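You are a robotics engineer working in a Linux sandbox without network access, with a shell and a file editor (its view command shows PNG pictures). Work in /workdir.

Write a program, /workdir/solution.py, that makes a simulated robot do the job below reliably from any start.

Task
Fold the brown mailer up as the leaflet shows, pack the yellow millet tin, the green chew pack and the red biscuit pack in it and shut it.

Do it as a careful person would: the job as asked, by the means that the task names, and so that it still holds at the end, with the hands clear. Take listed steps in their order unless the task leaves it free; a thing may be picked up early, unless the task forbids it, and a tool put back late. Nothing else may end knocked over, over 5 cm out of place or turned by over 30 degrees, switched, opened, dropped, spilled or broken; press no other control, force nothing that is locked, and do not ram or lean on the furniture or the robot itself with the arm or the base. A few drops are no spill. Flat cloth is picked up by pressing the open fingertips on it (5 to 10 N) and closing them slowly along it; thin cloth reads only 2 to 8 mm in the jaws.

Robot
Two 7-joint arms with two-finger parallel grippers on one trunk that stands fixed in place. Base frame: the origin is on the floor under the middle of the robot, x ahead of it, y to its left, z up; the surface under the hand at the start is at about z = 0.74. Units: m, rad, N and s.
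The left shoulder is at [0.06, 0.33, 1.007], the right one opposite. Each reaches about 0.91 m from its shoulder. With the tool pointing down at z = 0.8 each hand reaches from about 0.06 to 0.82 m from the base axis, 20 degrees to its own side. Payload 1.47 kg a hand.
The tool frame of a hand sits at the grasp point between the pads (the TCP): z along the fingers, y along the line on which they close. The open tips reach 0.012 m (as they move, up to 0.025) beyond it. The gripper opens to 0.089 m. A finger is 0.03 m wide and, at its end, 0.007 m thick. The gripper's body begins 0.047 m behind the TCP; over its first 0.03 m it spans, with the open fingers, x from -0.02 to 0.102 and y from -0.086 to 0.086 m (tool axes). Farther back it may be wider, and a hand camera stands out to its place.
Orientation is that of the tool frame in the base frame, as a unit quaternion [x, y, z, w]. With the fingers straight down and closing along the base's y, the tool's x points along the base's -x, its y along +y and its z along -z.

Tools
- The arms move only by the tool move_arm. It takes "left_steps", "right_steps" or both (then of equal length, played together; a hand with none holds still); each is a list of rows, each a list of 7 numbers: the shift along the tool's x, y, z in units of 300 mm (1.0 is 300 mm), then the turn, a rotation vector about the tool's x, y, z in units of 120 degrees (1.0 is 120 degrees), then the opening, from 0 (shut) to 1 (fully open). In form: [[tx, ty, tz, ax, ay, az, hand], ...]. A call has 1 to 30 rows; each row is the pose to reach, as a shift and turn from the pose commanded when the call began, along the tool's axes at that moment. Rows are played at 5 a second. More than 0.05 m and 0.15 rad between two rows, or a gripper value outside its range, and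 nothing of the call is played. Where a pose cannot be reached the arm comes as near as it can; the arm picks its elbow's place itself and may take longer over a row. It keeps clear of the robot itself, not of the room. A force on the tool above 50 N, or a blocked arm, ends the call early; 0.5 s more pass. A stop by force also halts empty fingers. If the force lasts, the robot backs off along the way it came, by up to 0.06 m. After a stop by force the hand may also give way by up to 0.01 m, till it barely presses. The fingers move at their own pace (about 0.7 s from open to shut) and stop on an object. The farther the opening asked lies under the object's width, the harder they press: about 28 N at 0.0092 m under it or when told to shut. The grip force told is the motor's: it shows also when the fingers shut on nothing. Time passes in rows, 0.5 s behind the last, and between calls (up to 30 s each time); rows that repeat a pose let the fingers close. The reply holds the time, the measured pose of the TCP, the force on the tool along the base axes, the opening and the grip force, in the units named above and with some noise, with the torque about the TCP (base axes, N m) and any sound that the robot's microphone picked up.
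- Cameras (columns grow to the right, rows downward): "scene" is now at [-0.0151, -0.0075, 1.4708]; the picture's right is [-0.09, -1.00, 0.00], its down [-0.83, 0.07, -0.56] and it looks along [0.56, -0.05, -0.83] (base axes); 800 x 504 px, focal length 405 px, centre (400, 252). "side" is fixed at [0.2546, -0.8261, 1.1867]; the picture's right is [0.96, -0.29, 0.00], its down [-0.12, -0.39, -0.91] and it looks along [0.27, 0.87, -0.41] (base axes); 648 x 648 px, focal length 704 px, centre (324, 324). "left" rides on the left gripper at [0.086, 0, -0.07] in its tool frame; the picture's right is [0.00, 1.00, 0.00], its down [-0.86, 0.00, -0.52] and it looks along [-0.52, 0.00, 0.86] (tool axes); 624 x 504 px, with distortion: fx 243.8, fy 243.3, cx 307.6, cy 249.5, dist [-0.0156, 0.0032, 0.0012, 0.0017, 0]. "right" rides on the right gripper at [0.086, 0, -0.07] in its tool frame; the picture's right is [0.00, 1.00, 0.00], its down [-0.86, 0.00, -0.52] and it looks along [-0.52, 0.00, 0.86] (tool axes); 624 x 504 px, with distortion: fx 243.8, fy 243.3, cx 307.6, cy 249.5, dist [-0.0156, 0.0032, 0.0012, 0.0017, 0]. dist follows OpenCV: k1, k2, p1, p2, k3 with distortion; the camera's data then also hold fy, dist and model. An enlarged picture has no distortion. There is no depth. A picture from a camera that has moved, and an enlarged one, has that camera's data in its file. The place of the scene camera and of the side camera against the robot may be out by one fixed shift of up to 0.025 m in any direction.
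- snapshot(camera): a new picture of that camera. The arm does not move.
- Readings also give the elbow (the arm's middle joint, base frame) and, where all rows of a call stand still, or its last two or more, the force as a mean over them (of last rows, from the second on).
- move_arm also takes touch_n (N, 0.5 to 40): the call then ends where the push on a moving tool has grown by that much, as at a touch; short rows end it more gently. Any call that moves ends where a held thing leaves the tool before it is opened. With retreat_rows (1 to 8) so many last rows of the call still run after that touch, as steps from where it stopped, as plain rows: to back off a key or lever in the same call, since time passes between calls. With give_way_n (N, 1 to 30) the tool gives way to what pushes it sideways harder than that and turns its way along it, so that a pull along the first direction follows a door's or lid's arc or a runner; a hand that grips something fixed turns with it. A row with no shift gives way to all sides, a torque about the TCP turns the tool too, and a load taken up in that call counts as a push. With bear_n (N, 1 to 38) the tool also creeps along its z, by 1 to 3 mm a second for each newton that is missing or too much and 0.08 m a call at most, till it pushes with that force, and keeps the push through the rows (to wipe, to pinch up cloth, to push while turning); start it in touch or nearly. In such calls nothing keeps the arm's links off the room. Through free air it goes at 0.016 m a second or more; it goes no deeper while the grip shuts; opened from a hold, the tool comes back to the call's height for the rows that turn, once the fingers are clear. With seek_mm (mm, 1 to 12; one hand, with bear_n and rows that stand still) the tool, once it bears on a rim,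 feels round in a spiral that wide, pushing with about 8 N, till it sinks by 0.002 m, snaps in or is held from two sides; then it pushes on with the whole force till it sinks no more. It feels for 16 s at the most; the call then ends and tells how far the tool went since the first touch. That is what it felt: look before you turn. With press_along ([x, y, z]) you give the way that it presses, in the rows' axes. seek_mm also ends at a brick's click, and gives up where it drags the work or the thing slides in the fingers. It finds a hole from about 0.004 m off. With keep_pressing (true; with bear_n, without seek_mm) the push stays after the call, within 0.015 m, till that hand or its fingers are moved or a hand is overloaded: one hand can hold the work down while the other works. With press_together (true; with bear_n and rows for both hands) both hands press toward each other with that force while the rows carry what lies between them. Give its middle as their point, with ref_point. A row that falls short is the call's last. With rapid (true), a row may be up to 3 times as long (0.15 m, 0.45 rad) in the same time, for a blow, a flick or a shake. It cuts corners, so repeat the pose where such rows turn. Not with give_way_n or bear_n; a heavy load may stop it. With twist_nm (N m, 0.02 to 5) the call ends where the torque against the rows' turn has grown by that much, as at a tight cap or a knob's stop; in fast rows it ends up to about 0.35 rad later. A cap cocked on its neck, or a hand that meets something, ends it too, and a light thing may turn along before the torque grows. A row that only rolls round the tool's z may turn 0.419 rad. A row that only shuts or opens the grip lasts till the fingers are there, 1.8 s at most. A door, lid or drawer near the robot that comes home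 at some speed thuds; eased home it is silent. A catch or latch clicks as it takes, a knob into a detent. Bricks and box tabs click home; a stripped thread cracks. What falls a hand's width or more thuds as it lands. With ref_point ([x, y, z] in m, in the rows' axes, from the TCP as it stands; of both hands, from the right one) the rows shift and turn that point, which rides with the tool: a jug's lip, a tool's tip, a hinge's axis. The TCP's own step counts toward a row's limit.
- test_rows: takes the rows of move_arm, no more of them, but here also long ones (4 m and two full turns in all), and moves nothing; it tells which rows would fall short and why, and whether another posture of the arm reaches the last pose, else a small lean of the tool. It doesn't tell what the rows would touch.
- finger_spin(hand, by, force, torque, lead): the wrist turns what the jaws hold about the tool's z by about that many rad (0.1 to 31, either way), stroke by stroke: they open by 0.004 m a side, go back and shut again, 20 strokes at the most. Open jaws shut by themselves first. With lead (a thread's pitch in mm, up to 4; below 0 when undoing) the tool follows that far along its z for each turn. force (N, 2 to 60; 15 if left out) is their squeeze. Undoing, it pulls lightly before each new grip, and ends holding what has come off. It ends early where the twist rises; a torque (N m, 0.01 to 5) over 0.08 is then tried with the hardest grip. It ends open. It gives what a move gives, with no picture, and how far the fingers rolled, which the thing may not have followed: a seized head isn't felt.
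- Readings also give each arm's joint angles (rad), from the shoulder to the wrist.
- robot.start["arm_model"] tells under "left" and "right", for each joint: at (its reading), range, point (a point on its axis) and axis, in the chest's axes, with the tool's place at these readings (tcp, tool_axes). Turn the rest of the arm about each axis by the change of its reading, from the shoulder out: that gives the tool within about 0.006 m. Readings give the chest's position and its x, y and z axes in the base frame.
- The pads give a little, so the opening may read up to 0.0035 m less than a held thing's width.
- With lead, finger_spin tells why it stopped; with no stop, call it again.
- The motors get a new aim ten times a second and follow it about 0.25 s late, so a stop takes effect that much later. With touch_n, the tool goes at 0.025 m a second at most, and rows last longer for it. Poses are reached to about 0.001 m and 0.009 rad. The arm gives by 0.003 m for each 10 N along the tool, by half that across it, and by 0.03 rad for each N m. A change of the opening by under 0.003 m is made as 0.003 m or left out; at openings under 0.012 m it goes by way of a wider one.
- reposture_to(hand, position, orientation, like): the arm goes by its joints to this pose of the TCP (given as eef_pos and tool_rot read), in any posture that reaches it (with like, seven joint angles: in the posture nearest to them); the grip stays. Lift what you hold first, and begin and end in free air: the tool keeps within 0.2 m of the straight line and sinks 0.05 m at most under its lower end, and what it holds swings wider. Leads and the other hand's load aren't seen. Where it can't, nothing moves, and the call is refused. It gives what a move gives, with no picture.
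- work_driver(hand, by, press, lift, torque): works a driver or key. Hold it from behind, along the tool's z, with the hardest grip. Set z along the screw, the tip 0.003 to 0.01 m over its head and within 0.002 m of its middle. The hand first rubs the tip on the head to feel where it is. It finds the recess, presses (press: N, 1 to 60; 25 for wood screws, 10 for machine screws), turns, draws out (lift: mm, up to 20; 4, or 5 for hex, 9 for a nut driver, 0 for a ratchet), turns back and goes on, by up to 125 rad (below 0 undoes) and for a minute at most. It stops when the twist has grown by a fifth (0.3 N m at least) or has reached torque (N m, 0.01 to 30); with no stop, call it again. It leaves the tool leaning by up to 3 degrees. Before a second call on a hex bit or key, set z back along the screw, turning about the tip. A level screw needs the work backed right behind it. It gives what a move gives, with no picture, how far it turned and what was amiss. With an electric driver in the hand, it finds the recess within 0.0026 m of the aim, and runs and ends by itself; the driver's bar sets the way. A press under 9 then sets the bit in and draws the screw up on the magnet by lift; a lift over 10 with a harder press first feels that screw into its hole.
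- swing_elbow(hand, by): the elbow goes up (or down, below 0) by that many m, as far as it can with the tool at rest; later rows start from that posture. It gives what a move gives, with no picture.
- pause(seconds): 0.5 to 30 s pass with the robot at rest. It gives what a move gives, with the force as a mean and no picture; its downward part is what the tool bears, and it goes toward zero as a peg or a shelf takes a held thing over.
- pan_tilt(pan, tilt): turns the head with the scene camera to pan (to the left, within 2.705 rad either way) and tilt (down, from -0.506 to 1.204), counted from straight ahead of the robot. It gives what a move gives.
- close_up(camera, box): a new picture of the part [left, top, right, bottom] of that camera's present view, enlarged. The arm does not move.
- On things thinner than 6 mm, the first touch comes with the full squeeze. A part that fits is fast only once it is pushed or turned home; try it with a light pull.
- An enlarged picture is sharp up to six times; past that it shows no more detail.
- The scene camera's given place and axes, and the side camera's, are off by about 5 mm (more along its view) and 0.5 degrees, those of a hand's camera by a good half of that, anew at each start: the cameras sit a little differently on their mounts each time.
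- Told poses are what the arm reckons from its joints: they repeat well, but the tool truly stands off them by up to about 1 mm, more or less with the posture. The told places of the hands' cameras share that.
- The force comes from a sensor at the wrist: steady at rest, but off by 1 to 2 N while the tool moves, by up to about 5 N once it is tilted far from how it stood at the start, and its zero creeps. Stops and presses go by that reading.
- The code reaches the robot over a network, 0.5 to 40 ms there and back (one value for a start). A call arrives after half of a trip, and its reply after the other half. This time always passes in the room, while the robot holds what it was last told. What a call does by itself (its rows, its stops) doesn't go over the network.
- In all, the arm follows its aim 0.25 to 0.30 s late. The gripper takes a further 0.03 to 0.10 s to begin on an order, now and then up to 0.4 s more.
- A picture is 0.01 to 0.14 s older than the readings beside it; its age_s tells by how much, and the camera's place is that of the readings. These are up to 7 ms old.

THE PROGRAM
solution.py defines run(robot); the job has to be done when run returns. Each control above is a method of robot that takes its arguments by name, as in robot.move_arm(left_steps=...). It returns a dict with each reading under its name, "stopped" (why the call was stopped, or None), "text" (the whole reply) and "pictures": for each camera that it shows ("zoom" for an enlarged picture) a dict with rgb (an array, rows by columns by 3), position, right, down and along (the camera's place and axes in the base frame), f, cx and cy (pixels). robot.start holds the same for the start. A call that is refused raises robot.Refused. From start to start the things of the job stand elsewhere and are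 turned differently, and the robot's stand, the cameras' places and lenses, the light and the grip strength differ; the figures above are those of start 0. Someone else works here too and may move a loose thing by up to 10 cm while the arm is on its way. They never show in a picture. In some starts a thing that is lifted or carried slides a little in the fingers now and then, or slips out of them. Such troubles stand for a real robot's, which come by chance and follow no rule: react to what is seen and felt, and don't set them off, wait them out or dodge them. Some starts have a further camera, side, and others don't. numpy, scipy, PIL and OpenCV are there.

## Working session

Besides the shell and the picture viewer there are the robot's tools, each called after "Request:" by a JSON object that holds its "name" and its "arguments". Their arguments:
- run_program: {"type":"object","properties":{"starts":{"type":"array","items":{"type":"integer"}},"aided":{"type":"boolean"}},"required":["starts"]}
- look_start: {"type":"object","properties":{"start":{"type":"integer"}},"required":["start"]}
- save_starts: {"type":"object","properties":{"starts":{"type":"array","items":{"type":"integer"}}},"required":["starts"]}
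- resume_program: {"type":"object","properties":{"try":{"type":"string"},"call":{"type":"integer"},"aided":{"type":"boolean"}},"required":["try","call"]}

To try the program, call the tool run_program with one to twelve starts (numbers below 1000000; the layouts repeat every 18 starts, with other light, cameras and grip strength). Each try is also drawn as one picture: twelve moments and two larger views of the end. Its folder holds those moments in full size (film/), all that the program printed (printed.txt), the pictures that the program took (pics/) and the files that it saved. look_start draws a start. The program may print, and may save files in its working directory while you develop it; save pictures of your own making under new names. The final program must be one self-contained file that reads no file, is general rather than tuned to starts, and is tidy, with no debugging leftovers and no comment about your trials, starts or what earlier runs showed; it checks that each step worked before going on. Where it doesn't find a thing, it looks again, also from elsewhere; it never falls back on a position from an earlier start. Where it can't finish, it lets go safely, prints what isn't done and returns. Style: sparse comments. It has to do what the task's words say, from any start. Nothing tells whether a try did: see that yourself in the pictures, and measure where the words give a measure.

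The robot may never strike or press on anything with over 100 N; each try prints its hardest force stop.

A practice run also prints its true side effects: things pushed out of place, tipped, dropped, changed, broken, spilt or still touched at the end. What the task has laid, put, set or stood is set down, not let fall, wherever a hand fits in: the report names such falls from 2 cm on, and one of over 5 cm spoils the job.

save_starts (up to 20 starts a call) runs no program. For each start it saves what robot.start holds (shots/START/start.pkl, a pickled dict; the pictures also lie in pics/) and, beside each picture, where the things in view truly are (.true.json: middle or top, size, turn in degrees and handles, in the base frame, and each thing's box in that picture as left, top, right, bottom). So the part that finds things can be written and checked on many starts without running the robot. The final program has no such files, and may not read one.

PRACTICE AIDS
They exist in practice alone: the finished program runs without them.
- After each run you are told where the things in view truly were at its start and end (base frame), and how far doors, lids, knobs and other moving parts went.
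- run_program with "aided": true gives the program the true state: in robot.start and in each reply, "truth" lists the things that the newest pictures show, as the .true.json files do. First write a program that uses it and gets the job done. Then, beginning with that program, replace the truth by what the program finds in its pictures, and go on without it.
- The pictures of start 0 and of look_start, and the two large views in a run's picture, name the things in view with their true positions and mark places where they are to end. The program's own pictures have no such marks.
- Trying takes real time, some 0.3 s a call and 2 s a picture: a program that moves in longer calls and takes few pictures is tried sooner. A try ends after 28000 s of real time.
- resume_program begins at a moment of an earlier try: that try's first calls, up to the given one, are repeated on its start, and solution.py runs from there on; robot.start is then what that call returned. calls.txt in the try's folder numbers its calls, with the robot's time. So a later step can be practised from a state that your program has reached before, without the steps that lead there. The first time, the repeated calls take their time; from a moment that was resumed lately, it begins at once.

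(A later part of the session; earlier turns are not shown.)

```bash
cd /workdir; ls; cat mk.sh; wc -l src/*.py dev/*.py
```

```text
__pycache__
dev
geo.py
mk.sh
out.sh
pics
runs
shots
solution.py
src
src_old
start0
summ.py
#!/bin/bash
cd /workdir
if [ -n "$1" ]; then cat src/*.py dev/model.py dev/harness.py "$@" > solution.py; else cat src/*.py > solution.py; fi
python3 -m py_compile solution.py && wc -l solution.py
   58 src/10_head.py
  191 src/20_motion.py
   61 src/30_blank.py
   94 src/50_grips.py
  185 src/60_fold.py
   66 src/70_lid.py
   96 src/80_goods.py
  116 src/90_job.py
   16 dev/c1.py
   10 dev/c2.py
   23 dev/clr.py
   21 dev/e1.py
   17 dev/e2.py
   20 dev/e3.py
   27 dev/e4.py
   31 dev/e5.py
   34 dev/e6.py
   14 dev/e7.py
   14 dev/e8.py
   19 dev/e9.py
   23 dev/edges.py
   92 dev/harness.py
   45 dev/ik.py
    6 dev/ik2.py
   82 dev/lib0.py
   68 dev/model.py
   11 dev/mont.py
   35 dev/off.py
   31 dev/p1.py
   15 dev/rect.py
   18 dev/sil.py
    4 dev/t1.py
    6 dev/t2.py
   13 dev/t3.py
   12 dev/tops.py
 1574 total
```

```bash
cd /workdir; cat src/10_head.py src/20_motion.py src/30_blank.py
```

```text
"""Fold the roll-end mailer, pack the three goods in it and shut it.

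Lengths are mm and angles degrees. The mailer's frame has its origin on the table under the middle
of the floor panel, x to the right as seen from the front wall, y toward the lid and z up.
"""
import re
from collections import namedtuple
from functools import partial

import cv2
import numpy as np
from scipy.spatial.transform import Rotation

RIGHT, LEFT = 1, -1
NAME = {RIGHT: "right", LEFT: "left"}
TABLE = 740.0
SPAN = 88.9
UP = np.array([0.0, 0.0, 1.0])
HALF = 1.45
FINGER = 5.5
SHOULDER = np.array([330.0, -390.0])
MIDDLE = np.array([0.0, 45.0, 0.0])

Good = namedtuple("Good", "size round slot")
GOODS = {
    "green chew pack": Good((75, 34), False, 56),
    "red biscuit pack": Good((60, 42), False, -52),
    "yellow millet tin": Good((51, 51), True, 4),
}


class Failed(Exception):
    pass


def cos(a):
    return np.cos(np.radians(a))


def sin(a):
    return np.sin(np.radians(a))


def wrap(a):
    return (a + 180.0) % 360.0 - 180.0


def turn(axis, a):
    return Rotation.from_rotvec(np.radians(a) * np.asarray(axis, float)).as_matrix()


def rz(a):
    return turn((0, 0, 1), a)


def vec(*v):
    return np.array(v, float)


# A pose is [x, y, z of the point between the fingertips, heading of the hand camera (not wrapped),
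# lean of the hand toward x, lean toward y, opening].
def attitude(cam, lean_x=0.0, lean_y=0.0):
    return turn((-lean_y, lean_x, 0), 1.0) @ rz(cam) @ np.diag([1.0, -1.0, -1.0])


def bearing(axes, near):
    """The inverse of attitude, with the camera's heading nearest to the one given."""
    back = -axes[:, 2]
    lean = back[:2] / max(np.hypot(*back[:2]), 1e-9) * np.degrees(np.arctan2(np.hypot(*back[:2]), back[2]))
    x = turn((-lean[1], lean[0], 0), -1.0) @ axes[:, 0]
    return near + wrap(np.degrees(np.arctan2(x[1], x[0])) - near), *lean


def tip_reach(opening):
    return np.sqrt(55.0 ** 2 - (opening / 2 - 9.0) ** 2) - 29.9


def tcp(p):
    axes = attitude(*p[3:6])
    return p[:3] - axes[:, 2] * tip_reach(p[6]), axes


def step_to(start, goal):
    (place, axes), (to, rot) = tcp(start), tcp(goal)
    spin = Rotation.from_matrix(axes.T @ rot).as_rotvec(degrees=True)
    return vec(*((to - place) @ axes / 300.0), *(spin / 120.0), np.clip(goal[6] / SPAN, 0, 1)).tolist()


def pose(at, cam, lean=(0, 0), opening=0.0, point=(0, 0, 0)):
    """The pose that puts a point of the tool, given from between the fingertips, at a place."""
    return vec(*(vec(*at) - attitude(cam, *lean) @ vec(*point)), cam, *lean, opening)


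def against(point, normal, cam, lean=(0, 0), opening=0.0, finger=0):
    """The pose in which the fingertips, or the one on that side of the tool's y, just touch a face."""
    x, y, z = vec(*normal) @ attitude(cam, *lean)
    middle = finger * (opening + FINGER) / 2
    stand = max(max(15.0 * abs(x) - (s * opening / 2 - middle) * y,
                    15.0 * abs(x) - (s * (opening / 2 + FINGER) - middle) * y,
                    8.0 * abs(x) - (s * (opening / 2 + 13.0) - middle) * y + 10.0 * z)
                for s in ([finger] if finger else [-1, 1]))
    return pose(vec(*point) + stand * vec(*normal), cam, lean, opening, (0, middle, 0))


def moved(p, dx=0.0, dy=0.0, dz=0.0, opening=None):
    q = p + vec(dx, dy, dz, 0, 0, 0, 0)
    q[6] = p[6] if opening is None else opening
    return q


class Frame:
    """A frame on the table. With side LEFT it is mirrored, so that one plan serves both ends."""

    def __init__(self, x=0.0, y=0.0, yaw=-90.0, side=RIGHT):
        self.origin, self.yaw, self.side = vec(x, y, TABLE), -90.0 + wrap(yaw + 90.0), side
        self.axes = rz(yaw) @ np.diag([side, 1.0, 1.0])

    def of(self, side):
        return Frame(*self.origin[:2], self.yaw, side)

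    def heading(self, cam):
        return cam if self.side == RIGHT else -180.0 - cam

    def to_base(self, p):
        lean = self.axes[:2, :2] @ p[4:6]
        return vec(*(self.origin + self.axes @ p[:3]), self.heading(p[3]) + self.yaw, *lean, p[6])

    def from_base(self, p):
        lean = self.axes[:2, :2].T @ p[4:6]
        return vec(*self.local(p[:3]), self.heading(p[3] - self.yaw), *lean, p[6])

    def local(self, points):
        return (np.asarray(points) - self.origin) @ self.axes

    def world(self, points):
        return np.asarray(points) @ self.axes.T + self.origin


class Hand:
    def __init__(self, rig, side):
        self.rig, self.side, self.name = rig, side, NAME[side]
        self.aim = self.zero = None
        self.load = None

    def read(self, key):
        return np.array(self.rig.reply[f"{self.name}_{key}"], float)

    def width(self):
        return 1000.0 * float(self.read("width"))

    def measured(self, opening=None):
        axes = Rotation.from_quat(self.read("tool_rot")).as_matrix()
        near = self.aim[3] if self.aim is not None else self.side * (-145 - np.degrees(self.read("joint angles")[6])) - 180
        opening = self.width() if opening is None else opening
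        return vec(*(1000.0 * self.read("eef_pos") + axes[:, 2] * tip_reach(opening)), *bearing(axes, near), opening)

    def tare(self):
        self.zero = self.read("ft_force")

    def force(self, frame):
        return (self.read("ft_force") - self.zero) @ frame.axes

    def at(self, frame):
        return frame.from_base(self.aim)

    def felt(self, frame):
        return frame.from_base(self.measured())

    def go(self, frame, *poses, step=30.0, settle=0, **options):
        return self.rig.move({self: [frame.to_base(p) for p in poses]}, step, settle, **options)

    def unwind(self, frame, goal):
        """Go to a pose in free air by the joints, ending with the elbow up."""
        goal = frame.to_base(moved(goal, opening=self.aim[6]))
        place, axes = tcp(goal)
        roll = np.radians(-247.0 - Frame(side=self.side).from_base(goal)[3])
        self.rig.reply = self.rig.robot.reposture_to(
            hand=self.name, position=(place / 1000).tolist(), orientation=Rotation.from_matrix(axes).as_quat().tolist(),
            like=[0.82, -0.37, -0.51, 2.28, -0.19, 1.19, float(roll)])
        self.aim = goal
        if self.rig.reply["stopped"]:
            self.rig.resync(self.rig.hands.values())
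            raise Failed("the arm was stopped on its way")

    def bear(self, frame, force, rounds=8):
        """Shift the aim until what the hand touches pushes back with this force."""
        for _ in range(rounds):
            excess = self.force(frame) - force
            if np.abs(excess).max() < 1.0 + 0.06 * np.linalg.norm(force):
                break
            self.go(frame, moved(self.at(frame), *np.clip(0.45 * excess, -8, 8)), step=4, settle=1)


class Rig:
    def __init__(self, robot):
        self.robot, self.reply = robot, robot.start
        self.hands = {side: Hand(self, side) for side in (RIGHT, LEFT)}
        for hand in self.hands.values():
            hand.aim = hand.measured()
            hand.tare()

    def move(self, plans, step=30.0, settle=0, **options):
        """Lead hands through equally long lists of poses. False if a touch that was asked for ended it."""
        hands = list(plans)
        goals = list(zip(*plans.values()))
        for _ in range(12):
            path, last = [], [h.aim for h in hands]
            for row in goals:
                need = max(max(np.linalg.norm((g - p)[:3]) / step, np.abs((g - p)[3:6]).sum() / 7.5,
                               abs((g - p)[6]) / 25.0) for g, p in zip(row, last))
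                n = max(1, int(np.ceil(need - 1e-6)))
                path += [[p + (g - p) * (k + 1) / n for g, p in zip(row, last)] for k in range(n)]
                last = row
            path += [last] * settle
            idle = {h: h.aim for h in self.hands.values() if h not in hands}
            goals = self.play(hands, path, options)
            if not goals:
                return True
            if "as much as was asked" in self.reply["stopped"]:
                return False
            if "held thing left" not in self.reply["stopped"] or any(h.load for h in hands):
                break
            # Card that slides off the fingers while it is folded ends the call and unloads both hands.
            hands += list(idle)
            goals = [[*row, *idle.values()] for row in goals]
        raise Failed(self.reply["stopped"])

    def play(self, hands, path, options):
        """Play rows of poses. Returns those that a stop has left over."""
        for start in range(0, len(path), 30):
            rows = path[start:start + 30]
            steps = {f"{hand.name}_steps": [step_to(hand.aim, row[i]) for row in rows] for i, hand in enumerate(hands)}
            self.reply = self.robot.move_arm(**steps, **options)
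            found = re.search(r"stopped in row (\d+)", self.reply["text"])
            done = min(int(found.group(1)), len(rows)) if found else len(rows)
            for hand, p in zip(hands, rows[done - 1]):
                hand.aim = p
            if self.reply["stopped"]:
                self.resync(hands if "as much as was asked" in self.reply["stopped"] else self.hands.values())
                return path[start + done - 1:]
            if "out of reach" in self.reply["text"]:
                self.resync(hands)
                raise Failed("out of reach")
        return []

    @staticmethod
    def resync(hands):
        for hand in hands:
            hand.aim = hand.measured(hand.aim[6])

def blank_panels():
    """name: (parent, point on the hinge, direction away from the hinge, outline), lying flat."""
    def both(half):
        return half + [(-x, y) for x, y in reversed(half)]

    ear = [(95, 59.5), (145, 59.5), (148, 62.5), (148, 106), (123, 118.5), (95, 120)]
    wing = [(87.4, 124.5), (98, 126), (110, 131.5), (123, 141), (135, 155), (145, 170), (145, 206), (87.4, 226)]
    notch = [(11, -122.3), (9.5, -116.8), (5.5, -112.8), (0.1, -111.3)]
    flap = [(83, 232), (83, 270), (81.3, 278.4), (76.6, 285.6), (69.4, 290.3), (61, 292)]
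    panels = {
        "floor": (None, (0, 0), (0, 0), both([(98.3, -56.3), (98.3, 56.3)])),
        "front": ("floor", (0, -56.3), (0, -1), both([(96.3, -56.3), (96.3, -122.3)] + notch)),
        "back": ("floor", (0, 56.3), (0, 1), both([(96.3, 56.3), (96.3, 122.8)])),
        "lid": ("back", (0, 122.8), (0, 1), both([(88, 122.8), (88, 232)])),
        "flap": ("lid", (0, 232), (0, 1), both(flap)),
    }
    for s in (RIGHT, LEFT):
        for name, parent, hinge, outline in (
                ("front ear", "front", 95, [(x, -y) for x, y in ear]),
                ("back ear", "back", 95, ear),
                ("wing", "lid", 87.4, wing),
                ("outer", "floor", 98.3, [(98.3, -57.8), (164.4, -57.8), (164.4, 57.8), (98.3, 57.8)]),
                ("top", ("outer", s), 164.4, [(164.4, -54.3), (171, -54.3), (171, 54.3), (164.4, 54.3)]),
                ("inner", ("top", s), 171, [(171, -54.3), (236, -51.5), (236, 51.5), (171, 54.3)])):
            panels[name, s] = (parent, (s * hinge, 0), (s, 0), [(s * x, y) for x, y in outline])
    return panels


PANELS = blank_panels()


def placements(angles):
    """Rotation and shift that take each panel from the flat blank to its place at these fold angles."""
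    out = {}
    for name, (parent, hinge, away, _) in PANELS.items():
        rot, shift = out.get(parent, (np.eye(3), np.zeros(3)))
        fold = turn((away[1], -away[0], 0), angles.get(name, 0.0))
        pivot = vec(*hinge, HALF)
        out[name] = rot @ fold, shift + rot @ (pivot - fold @ pivot)
    return out



class Crease:
    """A hinge seen end-on: a panel that lay along `away` folds toward `toward`."""

    def __init__(self, point, away, toward=(0, 0, 1)):
        self.point, self.away, self.toward = vec(*point), vec(*away), vec(*toward)

    def along(self, a):
        return self.away * cos(a) + self.toward * sin(a)

    def outward(self, a):
        return self.along(a - 90.0)

    def at(self, a, r, off=0.0):
        return self.point + r * self.along(a) + off * self.outward(a)

    def push(self, a, r, cam, lean=(0, 0), off=0.0):
        return against(self.at(a, r, HALF + off), self.outward(a), cam, lean)
```

```bash
cd /workdir; cat src/50_grips.py src/60_fold.py
```

```text
PARK = (250, 0, 230)


class Grips:
    """Ways to come to the mailer and to hold it. All are planned for the right hand and mirrored for the left."""

    def __init__(self, rig):
        self.rig, self.frame, self.angle, self.goods = rig, None, {}, {}

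    def end(self, side):
        return self.rig.hands[side], self.frame.of(side)

    def park(self, side, cam=None):
        hand, home = self.rig.hands[side], Frame(450, 0, side=side)
        p = hand.at(home)
        aside = pose(PARK, np.clip(p[3], -360, -120 if np.hypot(*p[4:6]) > 5 else -90), opening=p[6])
        goal = pose(PARK, aside[3] if cam is None else cam, opening=p[6])
        if np.abs(p - goal).max() > 2:
            hand.go(home, moved(p, dz=max(0, 170 - p[2])), aside, step=45)
            hand.unwind(home, goal)

    def reach(self, side, goal, height=170.0, frame=None):
        """Come to a pose from above, having turned the wrist well off to the hand's own side."""
        hand, f = self.rig.hands[side], frame or self.frame.of(side)
        if abs(goal[3] - hand.at(f)[3]) > 45:
            self.park(side, goal[3])
        p = hand.at(f)
        hand.go(f, moved(p, dz=max(0, height - p[2])), moved(goal, dz=max(0, height - goal[2])), goal, settle=2)
        hand.tare()

    def hold(self, side, x, y, force=18.0, lean=(25, 0), cam=-360, opening=0.0, z=2 * HALF, height=170.0):
        hand, f = self.end(side)
        spot = against((x, y, z), UP, cam, lean, opening)
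        self.reach(side, moved(spot, dz=12), height)
        hand.go(f, moved(spot, dz=-0.3 * force), step=5, settle=1)
        hand.bear(f, force * UP)

    def let_go(self, side):
        hand, f = self.end(side)
        hand.go(f, moved(hand.felt(f), dz=1, opening=hand.aim[6]), moved(hand.felt(f), dz=15, opening=hand.aim[6]), step=6)

    @staticmethod
    def on_front(angle, r=34.0, opening=0.0):
        return pose(Crease((42, -56.3, HALF), (0, -1, 0)).at(angle, r), -360, (15, angle - 90), opening)

    def grip_front(self, side):
        """Take the front wall between the fingers and stand it upright."""
        hand, f = self.end(side)
        angle = self.angle["front"]
        self.reach(side, self.on_front(angle, 85, 36))
        hand.go(f, self.on_front(angle, opening=36), step=15)
        hand.go(f, self.on_front(angle, opening=10), self.on_front(angle), settle=3)
        if not 1.5 < hand.width() < 5:
            raise Failed("missed the front wall")
        hand.go(f, self.on_front(90), step=5, settle=1)

    def pinch_end(self, side):
        """Take both ears at one end, or the finished side wall, between the fingers."""
        hand, f = self.end(side)
        self.reach(side, pose((96, 0, 90), -90, opening=44))
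        hand.go(f, pose((96, 0, 30), -90, opening=44), step=15)
        hand.go(f, pose((95, 0, 30), -90, opening=16), pose((95, 0, 30), -90), settle=3)
        self.note(f"pinch w={hand.width():.1f}")  # dev
        if not 1.5 < hand.width() < 12:
            raise Failed("missed the end of the box")

    def release(self, side, opening=30.0):
        hand, f = self.end(side)
        p = hand.felt(f)
        hand.go(f, moved(p, opening=hand.aim[6]), moved(p, opening=opening), settle=2)
        hand.go(f, moved(p, *-60 * attitude(*p[3:6])[:, 2], opening=opening), step=15)

    def drag(self, start, shift, spin):
        """Slide and turn the flat blank under one finger of each hand."""
        def stage(t, side):
            return Frame(*(start + t * shift), -90 + (t - 0.5) * spin, side)

        spot = against((105, 0, 2 * HALF), UP, -270, (15, 0))
        hands = list(self.rig.hands.values())
        for hand in hands:
            if hand.aim[2] > TABLE + 60:
                self.park(hand.side, -270)
        self.rig.move({h: [stage(0, h.side).to_base(moved(spot, dz=dz)) for dz in (40, 12)] for h in hands}, settle=2)
        for hand in hands:
            hand.tare()
        self.rig.move({h: [stage(0, h.side).to_base(moved(spot, dz=-3))] for h in hands}, step=5, settle=1)
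        for hand in hands:
            hand.bear(stage(0, hand.side), 7 * UP, 3)
        aims = {h: h.at(stage(0, h.side)) for h in hands}
        self.rig.move({h: [stage(t, h.side).to_base(aims[h]) for t in np.linspace(0, 1, 7)] for h in hands}, step=8, settle=1)
        self.note("dragged")  # dev
        self.rig.move({h: [moved(h.aim, dz=6), moved(h.aim, dz=40)] for h in hands}, step=15)


class Folds(Grips):
    def engage(self, hand, f, out, preload, on_table):
        """Creep against a cut edge until it pushes back, with the tip kept on the table if it stands there."""
        for _ in range(14):
            force = hand.force(f)
            lack = preload + 0.8 * on_table - force @ out
            if abs(lack) < 0.8:
                return
            sink = np.clip(0.4 * (force[2] - 2.5), -1.5, 1.0) - 0.2 * lack / preload if on_table else 0.0
            stride = 3.5 if lack > preload - 0.5 else 2.0
            hand.go(f, moved(hand.at(f), *(sink * UP - np.clip(0.6 * lack, -2, stride) * out)), step=2, settle=1)
        if hand.force(f) @ out < preload / 2:
            raise Failed("found no edge to lift")

    def carry(self, hand, f, crease, radius, angles, preload, lean=0.0):
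        """Lead the engaged edge round its crease. False if it slipped off the finger."""
        for a0, a1 in zip(angles, angles[1:]):
            start = moved(hand.at(f), *-crease.at(a0, radius))
            way = [moved(start, *crease.at(a, radius - 0.3)) for a in np.linspace(a0, a1, 5)[1:]]
            for p, a in zip(way, np.linspace(a0, a1, 5)[1:]):
                p[4] += np.interp(a, (50, 90), (0, lean)) - np.interp(a0, (50, 90), (0, lean))
            hand.go(f, *way, step=10, settle=1)
            force = hand.force(f)
            self.note(f"carry {a1} rad={force @ crease.along(a1):.1f} tan={force @ crease.outward(a1):.1f}")  # dev
            if np.linalg.norm(force) < 0.7:
                hand.go(f, moved(hand.at(f), *(25 * crease.away + 5 * UP)), step=8)
                return False
            lack = preload * np.interp(a1, (30, 60), (1.0, 0.4)) - force @ crease.along(a1)
            if a1 < 60 and abs(lack) > 0.8:
                hand.go(f, moved(hand.at(f), *-np.clip(0.4 * lack, -2, 1.5) * crease.along(a1)))
        return True

    def ease_off(self, hand, f, crease, radius, a0, a1):
        start = moved(hand.at(f), *-crease.at(a0, radius))
        way = [moved(start, *crease.at(a, radius)) for a in np.linspace(a0, a1, 6)[1:]]
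        hand.go(f, *way, moved(way[-1], *25 * crease.along(min(a1, 30))), step=12)

    def lift_front(self, side):
        """Hook up the front wall where it overhangs the table."""
        hand, f = self.end(side)
        crease = Crease((50, -56.3, HALF), (0, -1, 0))
        self.reach(side, pose((50, -148, 15), -270, (0, -12)))
        hand.go(f, pose((50, -146, -8), -270, (0, -12)), pose((50, -139, -8), -270, (0, -12)), step=6, settle=2)
        self.engage(hand, f, crease.away, 5.5, False)
        if not self.carry(hand, f, crease, 66, (0, 8, 16, 26, 38, 55, 92), 5.5):
            raise Failed("the front wall slipped off the finger")
        self.ease_off(hand, f, crease, 66, 92, 40)

    def lift_back(self, side):
        """Raise the lid and back wall by the edge of a wing. Friction on the cut edge lifts them just far
        enough to stay off the table; then the finger takes them from lower down."""
        hand, f = self.end(side)
        crease, radius, out = Crease((110, 56.3, HALF), (0, 1, 0)), 161.9, rz(-19) @ vec(0, 1, 0)

        def beside(gap, z):
            return pose(crease.at(0, radius + gap) + FINGER * out + (z - HALF) * UP, -379)

        self.reach(side, beside(10, 14))
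        for preload in (6, 7, 8, 8, 9):
            hand.go(f, beside(4, 10), beside(4, -1), step=4, settle=2)
            self.engage(hand, f, out, preload, True)
            lifted = self.carry(hand, f, crease, radius, (0, 1, 2.5, 6, 14, 25, 38), preload)
            if lifted:
                self.ease_off(hand, f, crease, radius, 38, 10)
            hand.go(f, beside(20, 14), beside(18, 3.5), step=8, settle=2)
            hand.tare()
            self.note("rest")  # dev
            if lifted:
                break
        hand.go(f, beside(7, 3.5), step=4, settle=1)
        self.engage(hand, f, out, 3.0, False)
        if not self.carry(hand, f, crease, radius, (9, 17, 27, 38, 50, 65, 85, 105), 4.0, 12.0):
            raise Failed("the lid slipped off the finger")
        self.ease_off(hand, f, crease, radius, 105, 45)

    def overfold(self, side, sense):
        """Push the front (sense -1) or back wall far past upright, so that it springs back to nearly upright."""
        hand, f = self.end(side)
        away = vec(0, sense, 0)

        def finger(a, x=55.0, r=56.0):
            lean = np.interp(a, (110, 122, 147), (0, 15, 5)) if sense > 0 else 0
            return pose(Crease((x, sense * 56.3, HALF), away).at(a, r, HALF) + FINGER * away, -360, (12, lean))

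        far = (112, 148) if sense > 0 else (-35, 56)
        first = self.angle["back" if sense > 0 else "front"] - (8 if sense > 0 else 18)
        self.reach(side, finger(first, far[0], far[1] + 35), 260 if sense > 0 else 170)
        hand.go(f, *(finger(a, *far) for a in np.linspace(first, 122, 18)), step=14)
        self.note("122")  # dev
        inward = [finger(124, 55, far[1] - 3), finger(126)] if sense > 0 else []
        x = 55 if sense > 0 else far[0]
        hand.go(f, *inward, finger(135, x), step=12, settle=1)
        for a in (142, 148, 153, 157):
            hand.go(f, finger(a, x), step=4, settle=1)
            self.note(f"over {a}")  # dev
            if np.linalg.norm(hand.force(f)) > 11:
                break
        outward = [finger(120, 55, far[1] - 3)] if sense > 0 else []
        hand.go(f, finger(135, x), finger(122, x), *outward, *(finger(a, *far) for a in np.linspace(118, 66, 8)),
                finger(66, far[0], far[1] + 35), step=14)
        self.note("free")  # dev

    def sweep(self, side, finger, behind, top):
        """Fold a small panel inward with the side of a finger, the hand lying out to the side."""
        hand, f = self.end(side)
        start = moved(finger(0), dy=behind)
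        self.reach(side, moved(start, 60, 0, 15))
        hand.go(f, start, step=15)
        self.note("at")  # dev
        hand.go(f, *(finger(a) for a in np.linspace(0, 90, 10)), step=10)
        self.note("90")  # dev
        hand.go(f, *(finger(a) for a in np.linspace(90, top, 10)), step=8, settle=1)
        self.note("top")  # dev
        hand.go(f, *(finger(a) for a in np.linspace(top, 72, 8)), moved(finger(72), 50, 0, 25), step=12)
        self.note("free")  # dev

    def fold_ear(self, side, sense):
        """An ear is first pushed low down and far out, since else its wall gives way in its stead."""
        def finger(a):
            wall = np.interp(a, (0, 40, 90, 168), (78, 86, 86, 70)) if sense > 0 else 90
            hinge = (95, sense * (56.3 + 31 * cos(wall)), HALF + 31 * sin(wall))
            crease = Crease(hinge, (1, 0, 0), (0, -sense * sin(wall), cos(wall)))
            return crease.push(a, 47, -270, (np.interp(a, (40, 90), (55, 60)), 0))

        self.sweep(side, finger, 25 * sense, 168)

    def erect(self, side):
        """Press on the top edges of both ears and close the fingers, which draws both long walls upright."""
        hand, f = self.end(side)
        self.reach(side, pose((98, 0, 84), -360, (0, -2), 84))
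        for y, z, opening in ((0, 62, 84), (-1, 57, 76), (-2, 53, 68), (-3, 49, 62)):
            hand.go(f, pose((98, y, z), -360, (0, -2), opening), step=3, settle=1)
            self.note(f"erect {opening} z={hand.felt(f)[2]:.1f}")  # dev

    def roll(self, side):
        """Stand the outer wall up, turn the inner wall over it with one finger while the other backs it, and pinch."""
        hand, f = self.end(side)
        holder, g = self.end(-side)
        outer = Crease((98.3, 6, HALF), (1, 0, 0))
        top, inner = Crease((98.3, 6, 67.55), UP, (-1, 0, 0)), Crease((91.7, 6, 67.55), UP, (-1, 0, 0))

        def finger(crease, a, r, out, opening):
            return against(crease.at(a, r, HALF), crease.outward(a), -270, (out, -35), opening, -1)

        def backed(a):
            out, opening = np.interp(a, (90, 150), (20, 0)), 50.0
            for _ in range(4):
                p = finger(inner, a, np.interp(a, (90, 148, 175), (46, 44, 29)), out, opening)
                opening += 100.2 - (p[:3] + attitude(*p[3:6]) @ vec(0, opening / 2, 0))[0]
            return moved(p, dy=np.interp(a, (90, 150), (0, 14)))

        wide = backed(90)[6]

        def under(a):
            lean = np.interp(a, (30, 90), (40, 20)), np.interp(a, (15, 70), (0, -35))
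            opening = np.interp(a, (35, 80), (0, wide))
            return pose(outer.at(a, 119, HALF), -270, lean, opening, (0, -opening / 2 - FINGER, 0))

        self.reach(side, moved(under(5), 45, 0, 5))
        held = holder.at(g)
        holder.go(g, moved(held, dz=10) + vec(0, 0, 0, 0, 4.5, 0, 0), step=4, settle=1)
        hand.go(f, under(5), step=10)
        holder.go(g, moved(held, dz=-2), step=4, settle=1)
        self.note("under")  # dev
        hand.go(f, *(under(a) for a in np.linspace(5, 90, 18)), step=12, settle=1)
        self.note("outer")  # dev
        hand.go(f, *(finger(top, a, 52.6, 20, wide) for a in np.linspace(0, 90, 11)), step=8, settle=1)
        self.note("top")  # dev
        hand.go(f, *(backed(a) for a in np.linspace(90, 150, 12)), step=6)
        self.note(f"150 w={hand.width():.1f}")  # dev
        hand.go(f, *(backed(a) for a in np.linspace(150, 175, 11)), settle=1)
        self.note(f"inner w={hand.width():.1f}")  # dev
        hand.go(f, pose((95.5, 20, 40), -270, (0, -35)), settle=5)
        self.note(f"pinch w={hand.width():.1f}")  # dev
        hand.go(f, moved(hand.at(f), opening=14), settle=3)
        hand.tare()
        self.note(f"cage w={hand.width():.1f}")  # dev
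        hand.go(f, moved(hand.at(f), dz=-20), step=4, settle=1)
        for force in (14, 28):
            hand.bear(f, force * UP, 3)
            self.note(f"pressed z={hand.felt(f)[2]:.1f}")  # dev
        self.release(side)
        self.note("released")  # dev
```

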